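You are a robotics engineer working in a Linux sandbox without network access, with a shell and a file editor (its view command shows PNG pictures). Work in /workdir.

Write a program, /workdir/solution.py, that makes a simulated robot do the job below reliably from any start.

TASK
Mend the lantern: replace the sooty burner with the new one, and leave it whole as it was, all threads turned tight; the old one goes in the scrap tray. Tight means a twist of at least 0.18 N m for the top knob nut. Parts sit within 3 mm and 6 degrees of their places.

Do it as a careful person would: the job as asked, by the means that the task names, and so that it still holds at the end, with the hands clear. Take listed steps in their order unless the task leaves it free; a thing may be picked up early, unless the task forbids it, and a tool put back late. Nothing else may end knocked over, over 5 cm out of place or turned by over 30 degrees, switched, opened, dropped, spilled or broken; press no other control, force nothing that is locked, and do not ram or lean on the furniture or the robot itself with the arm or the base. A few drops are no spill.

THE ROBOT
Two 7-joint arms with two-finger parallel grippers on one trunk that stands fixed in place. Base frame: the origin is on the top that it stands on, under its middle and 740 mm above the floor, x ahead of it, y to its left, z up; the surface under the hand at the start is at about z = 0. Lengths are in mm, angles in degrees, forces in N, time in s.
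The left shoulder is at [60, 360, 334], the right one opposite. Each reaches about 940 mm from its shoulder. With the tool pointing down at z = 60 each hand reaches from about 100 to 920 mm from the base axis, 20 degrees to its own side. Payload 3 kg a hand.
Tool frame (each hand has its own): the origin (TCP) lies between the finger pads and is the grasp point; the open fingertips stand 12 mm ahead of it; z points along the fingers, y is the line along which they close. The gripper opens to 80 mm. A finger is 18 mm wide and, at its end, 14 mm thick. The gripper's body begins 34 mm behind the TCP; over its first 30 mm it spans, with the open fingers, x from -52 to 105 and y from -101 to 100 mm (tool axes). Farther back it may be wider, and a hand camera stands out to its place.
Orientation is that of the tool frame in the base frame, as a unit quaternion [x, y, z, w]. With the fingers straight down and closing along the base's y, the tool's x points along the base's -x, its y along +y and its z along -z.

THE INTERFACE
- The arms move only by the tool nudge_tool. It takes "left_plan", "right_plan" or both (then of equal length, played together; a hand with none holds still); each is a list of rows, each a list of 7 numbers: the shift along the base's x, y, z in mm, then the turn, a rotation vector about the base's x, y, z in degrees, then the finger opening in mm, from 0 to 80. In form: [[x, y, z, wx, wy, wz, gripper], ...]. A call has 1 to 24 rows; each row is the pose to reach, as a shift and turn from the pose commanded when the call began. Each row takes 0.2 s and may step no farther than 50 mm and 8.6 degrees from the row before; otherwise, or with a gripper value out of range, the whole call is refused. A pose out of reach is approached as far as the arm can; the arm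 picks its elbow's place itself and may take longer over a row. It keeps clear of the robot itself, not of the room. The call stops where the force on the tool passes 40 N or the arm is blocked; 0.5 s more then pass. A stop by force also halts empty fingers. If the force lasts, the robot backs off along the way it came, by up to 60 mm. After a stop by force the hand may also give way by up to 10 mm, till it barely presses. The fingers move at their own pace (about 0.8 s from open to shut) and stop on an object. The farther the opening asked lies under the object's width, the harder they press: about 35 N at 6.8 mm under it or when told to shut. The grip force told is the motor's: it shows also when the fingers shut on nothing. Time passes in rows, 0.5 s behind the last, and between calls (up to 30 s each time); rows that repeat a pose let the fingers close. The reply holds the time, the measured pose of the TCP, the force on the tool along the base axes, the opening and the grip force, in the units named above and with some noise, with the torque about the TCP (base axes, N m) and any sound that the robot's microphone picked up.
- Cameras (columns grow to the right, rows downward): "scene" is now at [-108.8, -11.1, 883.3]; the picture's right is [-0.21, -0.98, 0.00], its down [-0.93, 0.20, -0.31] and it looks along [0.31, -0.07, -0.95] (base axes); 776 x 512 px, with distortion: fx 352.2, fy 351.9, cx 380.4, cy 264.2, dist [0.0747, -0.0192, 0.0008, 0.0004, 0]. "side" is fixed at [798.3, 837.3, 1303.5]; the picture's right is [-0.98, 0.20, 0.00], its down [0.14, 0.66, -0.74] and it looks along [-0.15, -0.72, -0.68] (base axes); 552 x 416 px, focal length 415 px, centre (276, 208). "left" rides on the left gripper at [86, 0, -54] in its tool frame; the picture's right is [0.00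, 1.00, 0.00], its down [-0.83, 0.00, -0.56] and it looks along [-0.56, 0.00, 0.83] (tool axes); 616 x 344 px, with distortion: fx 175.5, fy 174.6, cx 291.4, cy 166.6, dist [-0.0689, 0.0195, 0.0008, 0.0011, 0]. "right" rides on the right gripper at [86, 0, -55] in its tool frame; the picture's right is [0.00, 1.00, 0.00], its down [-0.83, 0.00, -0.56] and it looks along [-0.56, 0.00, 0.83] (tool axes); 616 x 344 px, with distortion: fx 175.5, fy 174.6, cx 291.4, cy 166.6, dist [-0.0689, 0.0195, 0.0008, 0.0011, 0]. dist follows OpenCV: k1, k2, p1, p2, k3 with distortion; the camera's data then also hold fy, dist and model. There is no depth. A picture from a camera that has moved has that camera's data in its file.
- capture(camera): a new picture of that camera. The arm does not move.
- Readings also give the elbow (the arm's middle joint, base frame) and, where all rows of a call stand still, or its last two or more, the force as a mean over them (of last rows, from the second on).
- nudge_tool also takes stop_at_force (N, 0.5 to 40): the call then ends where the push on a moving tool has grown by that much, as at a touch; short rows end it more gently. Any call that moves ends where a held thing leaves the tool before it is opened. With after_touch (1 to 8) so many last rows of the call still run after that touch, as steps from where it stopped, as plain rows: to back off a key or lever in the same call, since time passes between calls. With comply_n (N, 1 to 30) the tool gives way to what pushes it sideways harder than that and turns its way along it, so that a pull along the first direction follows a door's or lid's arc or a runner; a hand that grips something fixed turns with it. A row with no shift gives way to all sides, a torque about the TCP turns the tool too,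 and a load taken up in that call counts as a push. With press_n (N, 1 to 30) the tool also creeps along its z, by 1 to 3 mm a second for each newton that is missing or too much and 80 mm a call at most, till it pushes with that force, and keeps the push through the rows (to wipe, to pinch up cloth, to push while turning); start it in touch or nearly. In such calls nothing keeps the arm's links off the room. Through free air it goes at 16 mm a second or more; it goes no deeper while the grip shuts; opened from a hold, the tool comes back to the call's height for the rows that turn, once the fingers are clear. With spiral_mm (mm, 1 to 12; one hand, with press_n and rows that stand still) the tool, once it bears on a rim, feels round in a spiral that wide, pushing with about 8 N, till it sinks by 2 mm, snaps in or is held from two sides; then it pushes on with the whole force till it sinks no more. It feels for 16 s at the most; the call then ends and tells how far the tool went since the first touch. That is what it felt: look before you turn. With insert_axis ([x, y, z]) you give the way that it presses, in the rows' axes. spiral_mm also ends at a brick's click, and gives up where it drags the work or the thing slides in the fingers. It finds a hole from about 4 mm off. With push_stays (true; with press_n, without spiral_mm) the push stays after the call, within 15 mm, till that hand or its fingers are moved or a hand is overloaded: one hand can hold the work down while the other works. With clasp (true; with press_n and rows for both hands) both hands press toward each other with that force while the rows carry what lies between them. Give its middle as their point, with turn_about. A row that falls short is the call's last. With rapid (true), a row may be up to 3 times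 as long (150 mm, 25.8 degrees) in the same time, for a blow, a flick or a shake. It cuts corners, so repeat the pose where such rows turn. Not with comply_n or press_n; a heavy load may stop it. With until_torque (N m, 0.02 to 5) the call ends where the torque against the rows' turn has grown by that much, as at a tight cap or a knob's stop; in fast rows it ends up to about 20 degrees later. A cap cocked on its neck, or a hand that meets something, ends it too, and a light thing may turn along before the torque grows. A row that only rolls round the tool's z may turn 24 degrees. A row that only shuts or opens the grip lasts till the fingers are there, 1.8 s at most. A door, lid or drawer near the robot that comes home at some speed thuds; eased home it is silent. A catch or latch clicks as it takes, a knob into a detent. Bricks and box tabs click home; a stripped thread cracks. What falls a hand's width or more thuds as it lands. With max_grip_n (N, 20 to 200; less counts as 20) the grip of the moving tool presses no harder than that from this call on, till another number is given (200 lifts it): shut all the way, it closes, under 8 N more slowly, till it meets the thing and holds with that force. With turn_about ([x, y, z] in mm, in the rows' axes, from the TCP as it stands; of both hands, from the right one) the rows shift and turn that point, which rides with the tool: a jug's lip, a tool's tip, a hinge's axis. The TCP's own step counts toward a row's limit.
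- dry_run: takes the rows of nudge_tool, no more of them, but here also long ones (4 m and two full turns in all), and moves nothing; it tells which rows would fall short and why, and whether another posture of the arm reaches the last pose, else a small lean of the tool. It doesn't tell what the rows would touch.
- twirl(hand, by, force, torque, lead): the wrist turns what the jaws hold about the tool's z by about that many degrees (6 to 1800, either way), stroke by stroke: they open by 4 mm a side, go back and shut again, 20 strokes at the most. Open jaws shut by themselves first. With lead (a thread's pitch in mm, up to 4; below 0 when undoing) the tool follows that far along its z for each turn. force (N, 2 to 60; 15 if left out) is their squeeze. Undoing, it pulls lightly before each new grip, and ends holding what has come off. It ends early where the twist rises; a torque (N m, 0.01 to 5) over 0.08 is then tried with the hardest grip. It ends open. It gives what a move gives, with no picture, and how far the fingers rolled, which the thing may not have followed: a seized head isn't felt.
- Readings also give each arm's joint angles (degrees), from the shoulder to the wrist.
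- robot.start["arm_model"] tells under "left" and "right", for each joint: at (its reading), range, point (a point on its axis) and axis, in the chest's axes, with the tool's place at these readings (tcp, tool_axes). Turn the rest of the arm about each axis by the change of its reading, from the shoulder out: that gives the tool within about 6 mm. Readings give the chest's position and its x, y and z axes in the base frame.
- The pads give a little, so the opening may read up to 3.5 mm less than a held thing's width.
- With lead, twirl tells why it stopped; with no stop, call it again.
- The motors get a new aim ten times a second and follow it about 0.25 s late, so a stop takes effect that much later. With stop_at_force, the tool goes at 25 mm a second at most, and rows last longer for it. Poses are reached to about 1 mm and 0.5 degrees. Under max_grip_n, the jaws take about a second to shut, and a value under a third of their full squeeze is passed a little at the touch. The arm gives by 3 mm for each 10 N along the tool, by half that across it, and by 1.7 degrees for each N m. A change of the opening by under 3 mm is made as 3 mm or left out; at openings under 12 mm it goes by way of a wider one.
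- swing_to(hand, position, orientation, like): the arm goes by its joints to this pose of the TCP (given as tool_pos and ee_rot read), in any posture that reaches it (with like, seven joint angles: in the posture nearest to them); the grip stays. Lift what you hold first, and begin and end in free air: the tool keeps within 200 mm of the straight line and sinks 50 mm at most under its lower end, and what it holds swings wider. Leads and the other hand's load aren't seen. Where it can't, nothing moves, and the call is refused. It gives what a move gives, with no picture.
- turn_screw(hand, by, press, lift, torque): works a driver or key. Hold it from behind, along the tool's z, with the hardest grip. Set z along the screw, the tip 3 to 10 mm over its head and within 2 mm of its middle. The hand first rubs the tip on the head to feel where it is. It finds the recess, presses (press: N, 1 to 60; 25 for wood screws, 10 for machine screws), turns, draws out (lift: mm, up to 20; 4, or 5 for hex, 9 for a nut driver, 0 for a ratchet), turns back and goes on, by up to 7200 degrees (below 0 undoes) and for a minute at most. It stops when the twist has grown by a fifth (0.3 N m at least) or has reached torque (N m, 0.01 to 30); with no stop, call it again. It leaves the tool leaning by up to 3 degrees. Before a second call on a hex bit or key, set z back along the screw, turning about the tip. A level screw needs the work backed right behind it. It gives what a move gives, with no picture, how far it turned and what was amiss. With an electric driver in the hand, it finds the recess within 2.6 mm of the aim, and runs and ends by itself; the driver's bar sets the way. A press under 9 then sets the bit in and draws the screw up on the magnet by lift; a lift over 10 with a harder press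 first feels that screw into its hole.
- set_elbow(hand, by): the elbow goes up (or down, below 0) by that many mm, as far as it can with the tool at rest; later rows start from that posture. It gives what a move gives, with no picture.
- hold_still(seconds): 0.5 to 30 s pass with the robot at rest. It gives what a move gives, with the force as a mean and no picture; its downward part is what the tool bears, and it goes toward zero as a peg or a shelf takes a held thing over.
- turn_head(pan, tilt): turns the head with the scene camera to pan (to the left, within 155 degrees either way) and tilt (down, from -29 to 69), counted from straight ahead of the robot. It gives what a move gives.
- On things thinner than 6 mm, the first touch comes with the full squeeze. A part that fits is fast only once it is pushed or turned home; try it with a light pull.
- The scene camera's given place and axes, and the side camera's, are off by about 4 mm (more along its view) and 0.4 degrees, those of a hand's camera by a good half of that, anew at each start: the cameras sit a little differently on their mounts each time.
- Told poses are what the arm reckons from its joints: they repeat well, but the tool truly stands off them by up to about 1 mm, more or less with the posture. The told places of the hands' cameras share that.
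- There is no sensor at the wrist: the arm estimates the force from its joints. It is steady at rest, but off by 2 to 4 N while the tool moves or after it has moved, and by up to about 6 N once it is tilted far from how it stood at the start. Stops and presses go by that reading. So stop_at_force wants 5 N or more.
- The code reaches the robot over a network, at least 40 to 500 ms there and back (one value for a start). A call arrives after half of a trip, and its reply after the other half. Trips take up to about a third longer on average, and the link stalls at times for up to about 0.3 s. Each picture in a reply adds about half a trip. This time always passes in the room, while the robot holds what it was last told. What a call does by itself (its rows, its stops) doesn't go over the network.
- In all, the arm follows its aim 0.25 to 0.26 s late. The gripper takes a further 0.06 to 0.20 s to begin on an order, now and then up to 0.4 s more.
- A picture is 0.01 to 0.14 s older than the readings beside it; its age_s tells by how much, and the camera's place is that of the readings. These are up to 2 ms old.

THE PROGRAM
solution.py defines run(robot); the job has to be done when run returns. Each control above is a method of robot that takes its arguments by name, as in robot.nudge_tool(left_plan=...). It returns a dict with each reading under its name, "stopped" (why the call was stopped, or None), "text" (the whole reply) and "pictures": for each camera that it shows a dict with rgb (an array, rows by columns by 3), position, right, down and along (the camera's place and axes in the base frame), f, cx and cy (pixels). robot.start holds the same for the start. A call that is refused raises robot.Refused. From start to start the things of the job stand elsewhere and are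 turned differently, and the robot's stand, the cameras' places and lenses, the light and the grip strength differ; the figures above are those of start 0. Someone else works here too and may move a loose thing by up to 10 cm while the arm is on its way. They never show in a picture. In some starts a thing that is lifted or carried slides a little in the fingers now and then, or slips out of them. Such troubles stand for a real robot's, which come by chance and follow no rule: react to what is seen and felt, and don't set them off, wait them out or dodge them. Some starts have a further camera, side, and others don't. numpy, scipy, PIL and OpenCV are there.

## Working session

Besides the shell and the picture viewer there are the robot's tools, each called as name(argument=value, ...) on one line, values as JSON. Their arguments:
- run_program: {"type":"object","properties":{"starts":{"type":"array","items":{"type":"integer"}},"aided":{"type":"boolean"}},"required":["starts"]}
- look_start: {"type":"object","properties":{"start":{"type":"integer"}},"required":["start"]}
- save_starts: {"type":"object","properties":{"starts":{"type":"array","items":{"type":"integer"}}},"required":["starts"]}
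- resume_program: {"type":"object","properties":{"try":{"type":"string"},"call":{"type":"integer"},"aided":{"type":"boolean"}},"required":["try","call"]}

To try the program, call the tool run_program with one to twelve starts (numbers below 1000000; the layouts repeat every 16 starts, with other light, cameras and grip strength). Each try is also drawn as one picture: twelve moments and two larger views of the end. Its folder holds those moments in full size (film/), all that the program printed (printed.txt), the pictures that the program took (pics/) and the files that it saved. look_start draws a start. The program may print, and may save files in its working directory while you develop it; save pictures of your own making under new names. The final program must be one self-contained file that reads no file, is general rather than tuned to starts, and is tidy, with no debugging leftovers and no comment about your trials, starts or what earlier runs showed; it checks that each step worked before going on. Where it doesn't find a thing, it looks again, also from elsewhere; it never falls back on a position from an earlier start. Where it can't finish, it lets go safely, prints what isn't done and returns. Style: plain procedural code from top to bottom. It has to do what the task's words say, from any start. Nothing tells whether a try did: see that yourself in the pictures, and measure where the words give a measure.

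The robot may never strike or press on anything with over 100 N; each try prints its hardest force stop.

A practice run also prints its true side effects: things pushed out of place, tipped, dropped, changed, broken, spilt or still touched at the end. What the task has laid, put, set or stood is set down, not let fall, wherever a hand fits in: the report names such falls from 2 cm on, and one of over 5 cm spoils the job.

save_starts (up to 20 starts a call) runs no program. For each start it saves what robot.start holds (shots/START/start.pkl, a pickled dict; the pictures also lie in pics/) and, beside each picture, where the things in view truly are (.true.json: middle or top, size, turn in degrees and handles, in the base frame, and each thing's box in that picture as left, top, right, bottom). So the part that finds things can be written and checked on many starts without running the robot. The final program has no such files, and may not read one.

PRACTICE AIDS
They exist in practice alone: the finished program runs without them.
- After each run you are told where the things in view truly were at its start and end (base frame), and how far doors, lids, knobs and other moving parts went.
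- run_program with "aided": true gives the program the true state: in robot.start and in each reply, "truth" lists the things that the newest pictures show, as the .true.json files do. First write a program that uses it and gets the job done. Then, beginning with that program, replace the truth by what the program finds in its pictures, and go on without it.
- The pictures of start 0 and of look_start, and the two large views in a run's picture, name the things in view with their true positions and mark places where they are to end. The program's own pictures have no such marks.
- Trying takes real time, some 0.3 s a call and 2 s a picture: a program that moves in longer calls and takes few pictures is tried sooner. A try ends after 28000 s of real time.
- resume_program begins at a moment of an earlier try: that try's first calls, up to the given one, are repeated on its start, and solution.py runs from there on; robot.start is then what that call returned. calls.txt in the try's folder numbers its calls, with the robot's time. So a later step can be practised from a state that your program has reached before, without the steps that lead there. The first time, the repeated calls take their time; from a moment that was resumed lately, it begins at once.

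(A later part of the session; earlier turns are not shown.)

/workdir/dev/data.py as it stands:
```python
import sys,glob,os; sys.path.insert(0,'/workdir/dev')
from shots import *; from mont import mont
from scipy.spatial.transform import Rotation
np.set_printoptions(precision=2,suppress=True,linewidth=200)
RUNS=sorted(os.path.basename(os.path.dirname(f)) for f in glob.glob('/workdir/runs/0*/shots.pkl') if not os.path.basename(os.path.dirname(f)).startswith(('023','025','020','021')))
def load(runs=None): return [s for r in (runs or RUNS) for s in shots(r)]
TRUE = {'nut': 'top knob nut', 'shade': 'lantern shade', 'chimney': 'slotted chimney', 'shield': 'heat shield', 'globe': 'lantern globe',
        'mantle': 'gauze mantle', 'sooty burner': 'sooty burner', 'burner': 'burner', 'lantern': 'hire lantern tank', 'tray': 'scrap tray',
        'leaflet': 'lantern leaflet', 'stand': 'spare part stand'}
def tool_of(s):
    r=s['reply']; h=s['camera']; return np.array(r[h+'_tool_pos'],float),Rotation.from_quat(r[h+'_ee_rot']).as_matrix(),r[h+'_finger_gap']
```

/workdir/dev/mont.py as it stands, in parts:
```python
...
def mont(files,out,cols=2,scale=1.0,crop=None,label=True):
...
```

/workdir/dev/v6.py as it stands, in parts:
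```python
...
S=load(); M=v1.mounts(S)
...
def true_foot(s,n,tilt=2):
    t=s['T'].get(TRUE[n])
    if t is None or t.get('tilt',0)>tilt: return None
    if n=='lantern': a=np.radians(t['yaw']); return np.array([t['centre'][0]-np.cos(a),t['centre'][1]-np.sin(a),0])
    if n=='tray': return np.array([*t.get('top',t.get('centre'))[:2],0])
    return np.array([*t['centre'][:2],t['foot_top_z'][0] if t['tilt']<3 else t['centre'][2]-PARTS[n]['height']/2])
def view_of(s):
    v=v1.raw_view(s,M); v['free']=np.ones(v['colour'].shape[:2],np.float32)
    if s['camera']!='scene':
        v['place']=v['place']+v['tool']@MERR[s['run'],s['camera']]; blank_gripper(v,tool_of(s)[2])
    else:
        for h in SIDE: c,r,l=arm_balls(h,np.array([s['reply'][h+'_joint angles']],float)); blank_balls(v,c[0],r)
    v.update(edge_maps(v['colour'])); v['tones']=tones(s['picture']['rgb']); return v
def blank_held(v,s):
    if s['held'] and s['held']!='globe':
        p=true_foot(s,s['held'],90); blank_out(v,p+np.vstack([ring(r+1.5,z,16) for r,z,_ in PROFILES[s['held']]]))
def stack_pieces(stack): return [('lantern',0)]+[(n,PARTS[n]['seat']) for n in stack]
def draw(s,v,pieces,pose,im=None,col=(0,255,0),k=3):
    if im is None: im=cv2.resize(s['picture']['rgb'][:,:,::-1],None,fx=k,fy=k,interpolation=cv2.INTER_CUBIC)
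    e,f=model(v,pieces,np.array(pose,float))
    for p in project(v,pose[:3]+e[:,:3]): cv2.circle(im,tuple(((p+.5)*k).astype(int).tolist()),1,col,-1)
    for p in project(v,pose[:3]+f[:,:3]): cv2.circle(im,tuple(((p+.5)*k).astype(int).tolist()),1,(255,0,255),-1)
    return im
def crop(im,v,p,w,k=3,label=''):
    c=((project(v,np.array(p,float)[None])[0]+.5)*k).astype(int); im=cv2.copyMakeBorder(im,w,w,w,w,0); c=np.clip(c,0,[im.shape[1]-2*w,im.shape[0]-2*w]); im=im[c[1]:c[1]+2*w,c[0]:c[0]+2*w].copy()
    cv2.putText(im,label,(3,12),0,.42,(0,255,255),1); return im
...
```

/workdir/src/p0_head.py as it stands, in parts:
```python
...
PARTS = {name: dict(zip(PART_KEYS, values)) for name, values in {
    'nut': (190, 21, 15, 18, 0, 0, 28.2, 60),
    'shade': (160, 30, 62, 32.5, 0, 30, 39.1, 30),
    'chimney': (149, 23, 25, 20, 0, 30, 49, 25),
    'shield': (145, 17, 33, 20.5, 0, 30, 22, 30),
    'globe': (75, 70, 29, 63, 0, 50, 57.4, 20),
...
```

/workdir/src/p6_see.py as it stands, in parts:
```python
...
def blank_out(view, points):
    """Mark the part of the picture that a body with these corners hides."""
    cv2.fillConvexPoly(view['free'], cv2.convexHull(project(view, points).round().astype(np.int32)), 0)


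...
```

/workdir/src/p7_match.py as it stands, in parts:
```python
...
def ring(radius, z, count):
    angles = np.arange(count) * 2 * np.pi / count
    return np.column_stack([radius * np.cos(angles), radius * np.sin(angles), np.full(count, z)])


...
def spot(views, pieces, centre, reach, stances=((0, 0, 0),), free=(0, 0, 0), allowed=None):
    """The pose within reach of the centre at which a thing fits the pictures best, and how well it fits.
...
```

View /workdir/pics/a.png

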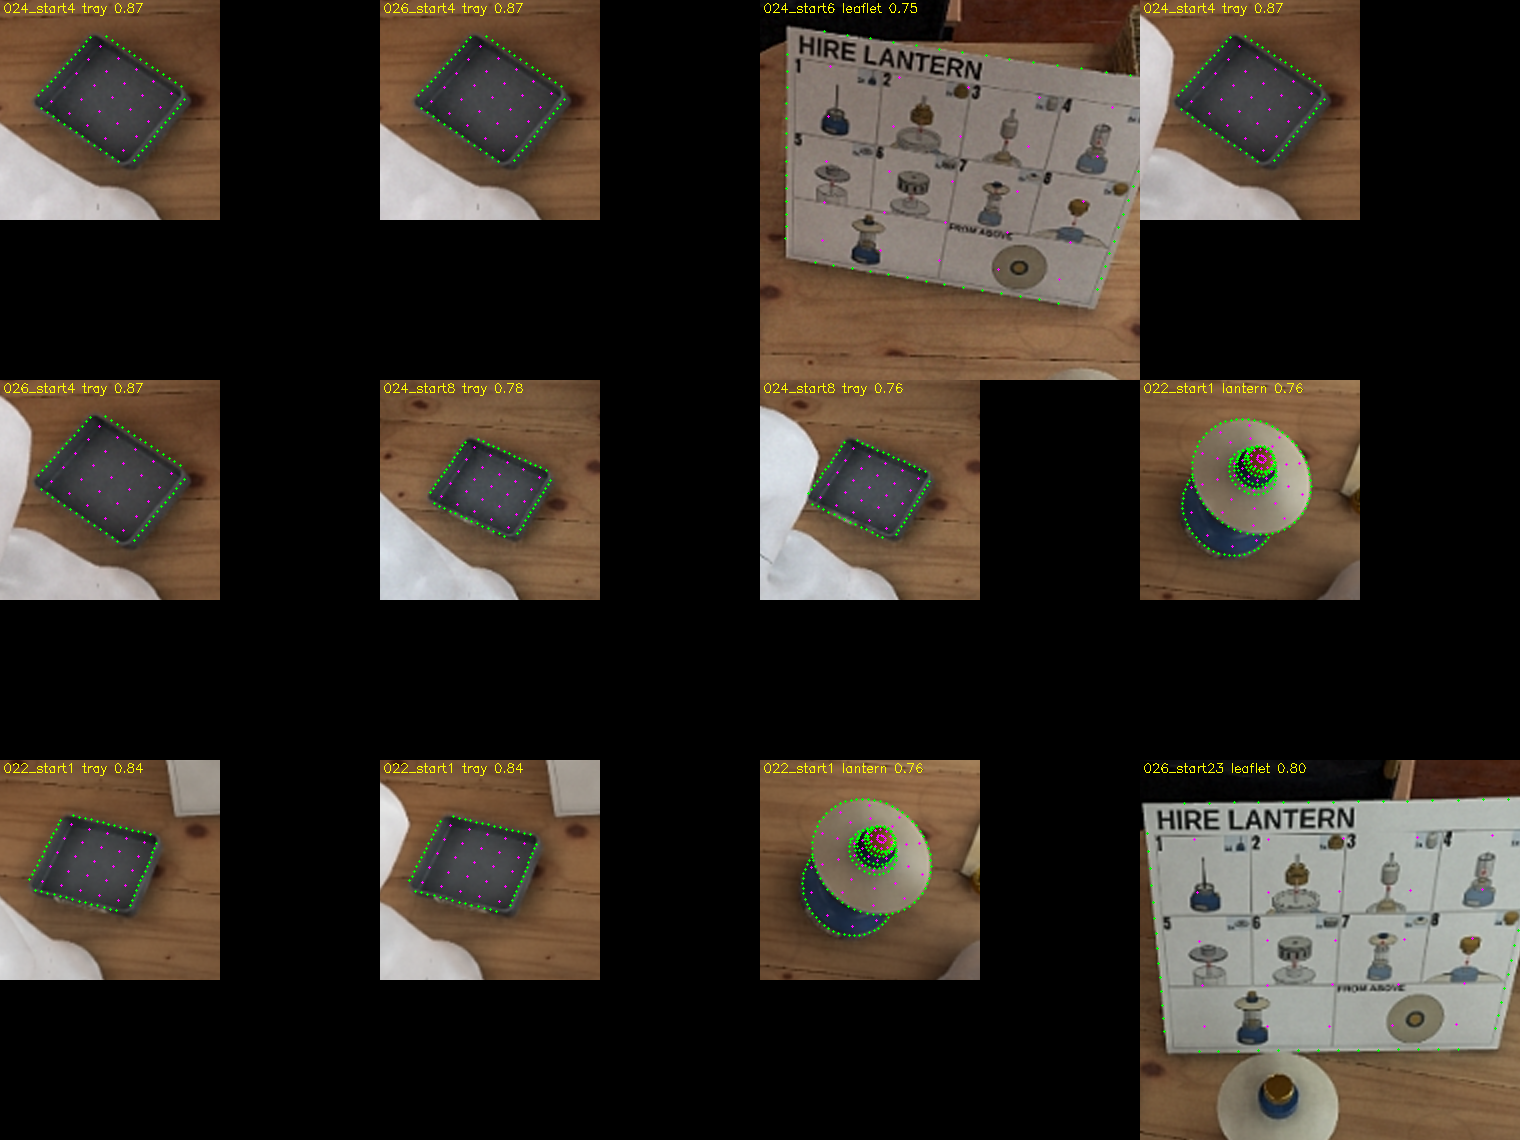

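```bash
cd /workdir/dev; OMP_NUM_THREADS=1 python3 v13.py stand,burner "find burner,survey rest"; OMP_NUM_THREADS=1 python3 -c "
from v6 import *
ims=[lab(s) for s in S if s['label']=='find burner'][:12]
mont(ims,'/workdir/pics/b.png',3,0.85)
"
```

```text
('stand', 'survey rest') --:0.86 --:0.47 --:0.96 --:0.36 --:0.77 --:0.46 --:0.71 --:0.66 --:0.78 --:0.77 --:0.75 --:0.75 --:0.71 --:0.61 --:0.82 --:0.70 --:0.39 --:0.85 --:0.47 --:0.94 --:0.78
('burner', 'survey rest') 10/0:0.58 2/0:0.55 7/0:0.56 99/0:0.49 3/0:0.52 13/0:0.46 99/0:0.53 99/0:0.51 11/0:0.62 99/0:0.52 18/0:0.51 1/0:0.49 99/0:0.47 7/0:0.40 5/0:0.62 99/0:0.53 99/0:0.19 4/0:0.48 5/0:0.52 7/0:0.58 11/0:0.62
('stand', 'find burner') 2/-1:0.77 2/-0:0.86 4/-1:0.96 3/0:0.89 1/1:0.81 0/1:0.75 3/0:0.95 2/-1:0.80 2/-0:0.80 0/-0:0.82 2/-0:0.82 2/1:0.79 1/1:0.72 3/-0:0.81 2/0:0.78 2/0:0.95 2/-1:0.86 2/-1:0.79 3/1:0.87 4/-0:0.96 2/1:0.78
('burner', 'find burner') 1/0:0.80 5/0:0.54 3/0:0.73 4/0:0.30 1/0:0.77 0/0:0.65 4/0:0.64 3/0:0.67 2/0:0.78 2/0:0.70 2/0:0.72 3/0:0.79 2/0:0.73 4/0:0.81 0/0:0.75 5/0:0.66 2/0:0.56 2/0:0.74 1/0:0.50 7/0:0.58 2/0:0.76
{'stand': np.float64(0.4), 'burner': np.float64(0.2)}
```

View /workdir/pics/b.png

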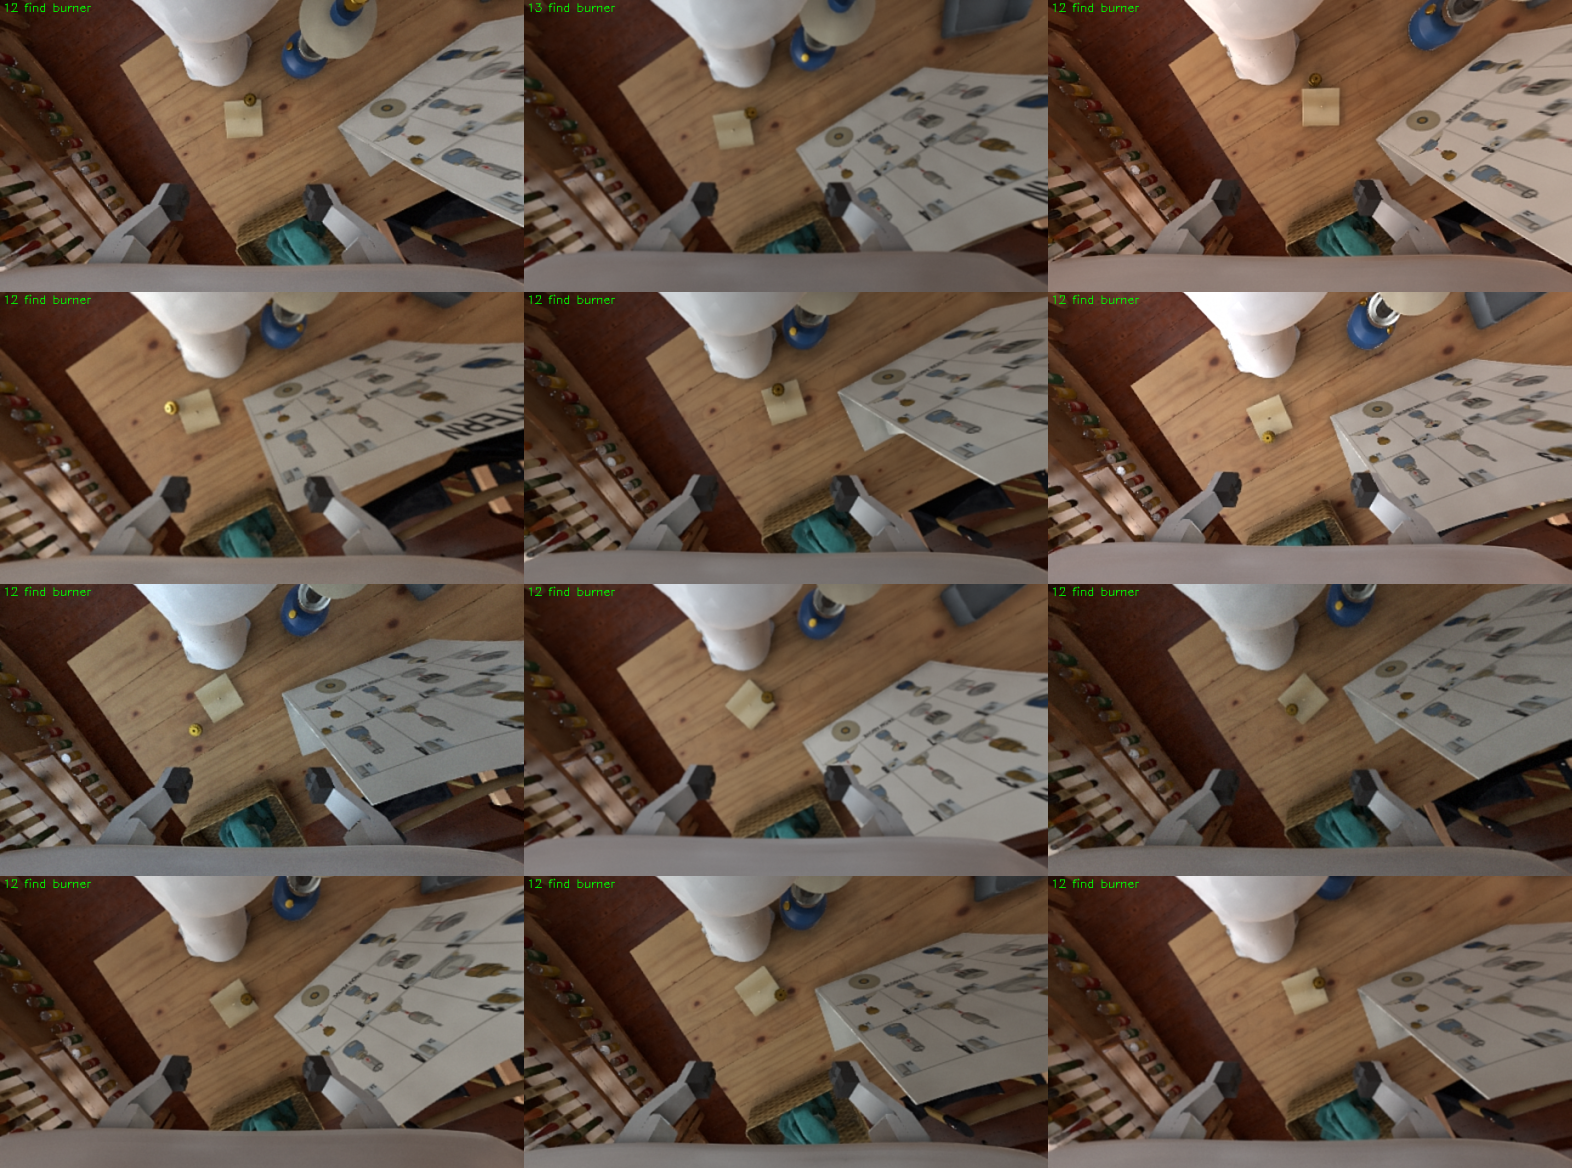

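```bash
cd /workdir/dev; cat > v14.py <<'P'
from v6 import *
seen=set()
for s in S:
    if s['label']=='find burner':
        b=s['T']['burner']; t=s['T']['spare part stand']; a=np.radians(t['yaw']); d=np.array(b['centre'][:2])-t.get('centre',t.get('top'))[:2]
        u=np.abs([d@[np.cos(a),np.sin(a)],d@[-np.sin(a),np.cos(a)]]); k=(tuple(u.round()),b['tilt'],b['centre'][2])
        if k not in seen: seen.add(k); print(s['run'],u.round(),b['tilt'],b['centre'][2],b['foot_top_z'])
# false scores: local search at places 60..100 mm away, and wide search with the thing excluded
R={}; rng=np.random.default_rng(0); t0=time.time()
for s in S[::2]:
    if not s['label'].startswith('look'): continue
    n=s['label'][5:]
    if n in('tray','lantern') or n in s['stack']: continue
    p=true_foot(s,n,35)
    if p is None: continue
    v=view_of(s); others=[(true_foot(s,k,90),PARTS[k]['radius']) for k in PARTS if true_foot(s,k,90) is not None]
    L=s['where']['lantern']; others.append((L,60)); O=np.array([[*o[:2],r] for o,r in others])
    ok=lambda P:(np.linalg.norm(P[:,None,:2]-O[:,:2],axis=2)>O[:,2]+PARTS[n]['radius']-8).all(1)
    blank_out(v,L+np.vstack([ring(r+3,z+f,12) for k,f in stack_pieces(s['stack']) for r,z,_ in PROFILES[k]]))
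    pose,q=spot([v],[(n,0)],p,130,[(0,0,0)],allowed=ok)
    R.setdefault(n,[]).append(q)
for n,r in R.items(): print(n,len(r),np.sort(r)[-6:])
print(time.time()-t0)
P
OMP_NUM_THREADS=1 python3 v14.py
```

```text
022_start1 [20. 48.] 0 21.0 [9.0, 33.0]
022_start2 [59. 37.] 27 18.0 [-3.0, 40.0]
022_start7 [14. 72.] 0 12.0 [0.0, 24.0]
024_start0 [61. 31.] 23 18.0 [0.0, 36.0]
024_start10 [ 7. 35.] 0 21.0 [9.0, 33.0]
024_start12 [22. 46.] 0 21.0 [9.0, 33.0]
024_start14 [104.  38.] 0 12.0 [0.0, 24.0]
024_start3 [48. 22.] 0 21.0 [9.0, 33.0]
024_start4 [42.  1.] 0 21.0 [9.0, 33.0]
024_start5 [37.  8.] 0 21.0 [9.0, 33.0]
024_start6 [41. 39.] 0 21.0 [9.0, 33.0]
024_start8 [40.  9.] 0 21.0 [9.0, 33.0]
024_start9 [29. 47.] 0 21.0 [9.0, 33.0]
026_start11 [39. 18.] 0 21.0 [9.0, 33.0]
026_start13 [ 2. 49.] 0 21.0 [9.0, 33.0]
026_start15 [21. 57.] 29 19.0 [0.0, 37.0]
burner 41 [0.16 0.16 0.17 0.17 0.18 0.18]
shade 17 [0.07 0.07 0.07 0.07 0.08 0.09]
shield 15 [0.18 0.19 0.2  0.2  0.21 0.24]
mantle 14 [0.19 0.2  0.22 0.22 0.23 0.24]
nut 19 [0.27 0.28 0.3  0.32 0.35 0.39]
chimney 15 [0.24 0.24 0.25 0.26 0.27 0.32]
globe 16 [0.22 0.24 0.25 0.27 0.28 0.37]
sooty burner 1 [0.11]
27.609276056289673
```

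```bash
cd /workdir/dev; cat > v15.py <<'P'
from v6 import *
ims=[]; Y={}
for s in S:
    t=s['T'].get('scrap tray')
    if t: Y[s['run']]=t
    if s['label']=='look tray':
        t=Y[s['run']]; p=np.array([*t.get('top',t.get('centre'))[:2],0.]); v=view_of(s); blank_held(v,s)
        pose,q=spot([v],[('tray',0)],p+[6,-6,0],18,[(0,t['yaw']+1,0)],(0,1.5,0)); print('tray',(pose[:2]-p[:2]).round(1),round(pose[3]-t['yaw'],1),round(q,2),end=' | ')
    if s['label']=='in tray':
        t=s['T']['sooty burner']; v=view_of(s); p=np.array([*t['centre'][:2],4.]); tr=Y[s['run']]; c=np.array([*tr.get('top',tr.get('centre'))[:2],0.])
        pose,q=spot([v],[('sooty burner',0)],c,60,[(4,0,0)]); print('sooty',t['tilt'],(pose[:2]-p[:2]).round(1),round(q,2))
        ims.append(crop(draw(s,v,[('sooty burner',0)],pose,k=2),v,p,130,2,'%.2f'%q))
mont(ims,'/workdir/pics/a.png',6)
P
OMP_NUM_THREADS=1 python3 v15.py
```

```text
tray [ 1.2 -0.5] 0.0 0.71 | tray [2.3 0.3] 0.0 0.73 | tray [ 2.3 -1. ] 1.0 0.74 | sooty 0 [0.2 0. ] 0.76
tray [2.3 1.4] -0.5 0.71 | sooty 0 [-0.8  0.1] 0.82
tray [0.9 1.8] -1.2 0.71 | sooty 0 [-0.5  0.3] 0.74
tray [ 0.7 -0.2] 2.8 0.65 | sooty 0 [0.4 0.7] 0.82
tray [2.8 0.6] -0.3 0.72 | sooty 0 [0.2 0.4] 0.79
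tray [ 2.4 -0.2] -0.5 0.77 | sooty 0 [-0.1 -0.4] 0.8
tray [1.4 0.6] -0.2 0.75 | sooty 0 [-0.9  0.3] 0.8
tray [1.6 1.4] -0.2 0.73 | sooty 0 [0.3 0.9] 0.78
tray [ 1.6 -0.4] 0.7 0.71 | sooty 0 [-1.3 -0.9] 0.78
tray [1.  0.4] 0.8 0.79 | sooty 0 [ 0.2 -0.5] 0.79
tray [1.3 0.5] -1.4 0.68 | sooty 0 [-1.2  0.1] 0.74
tray [1.6 0.8] 0.1 0.74 | sooty 0 [-1.9  0.1] 0.81
tray [1.5 0.4] 0.4 0.73 | sooty 0 [-0.1 -0.5] 0.8
tray [-0.1  1.6] 0.0 0.76 | sooty 0 [ 0.1 -0.1] 0.78
```

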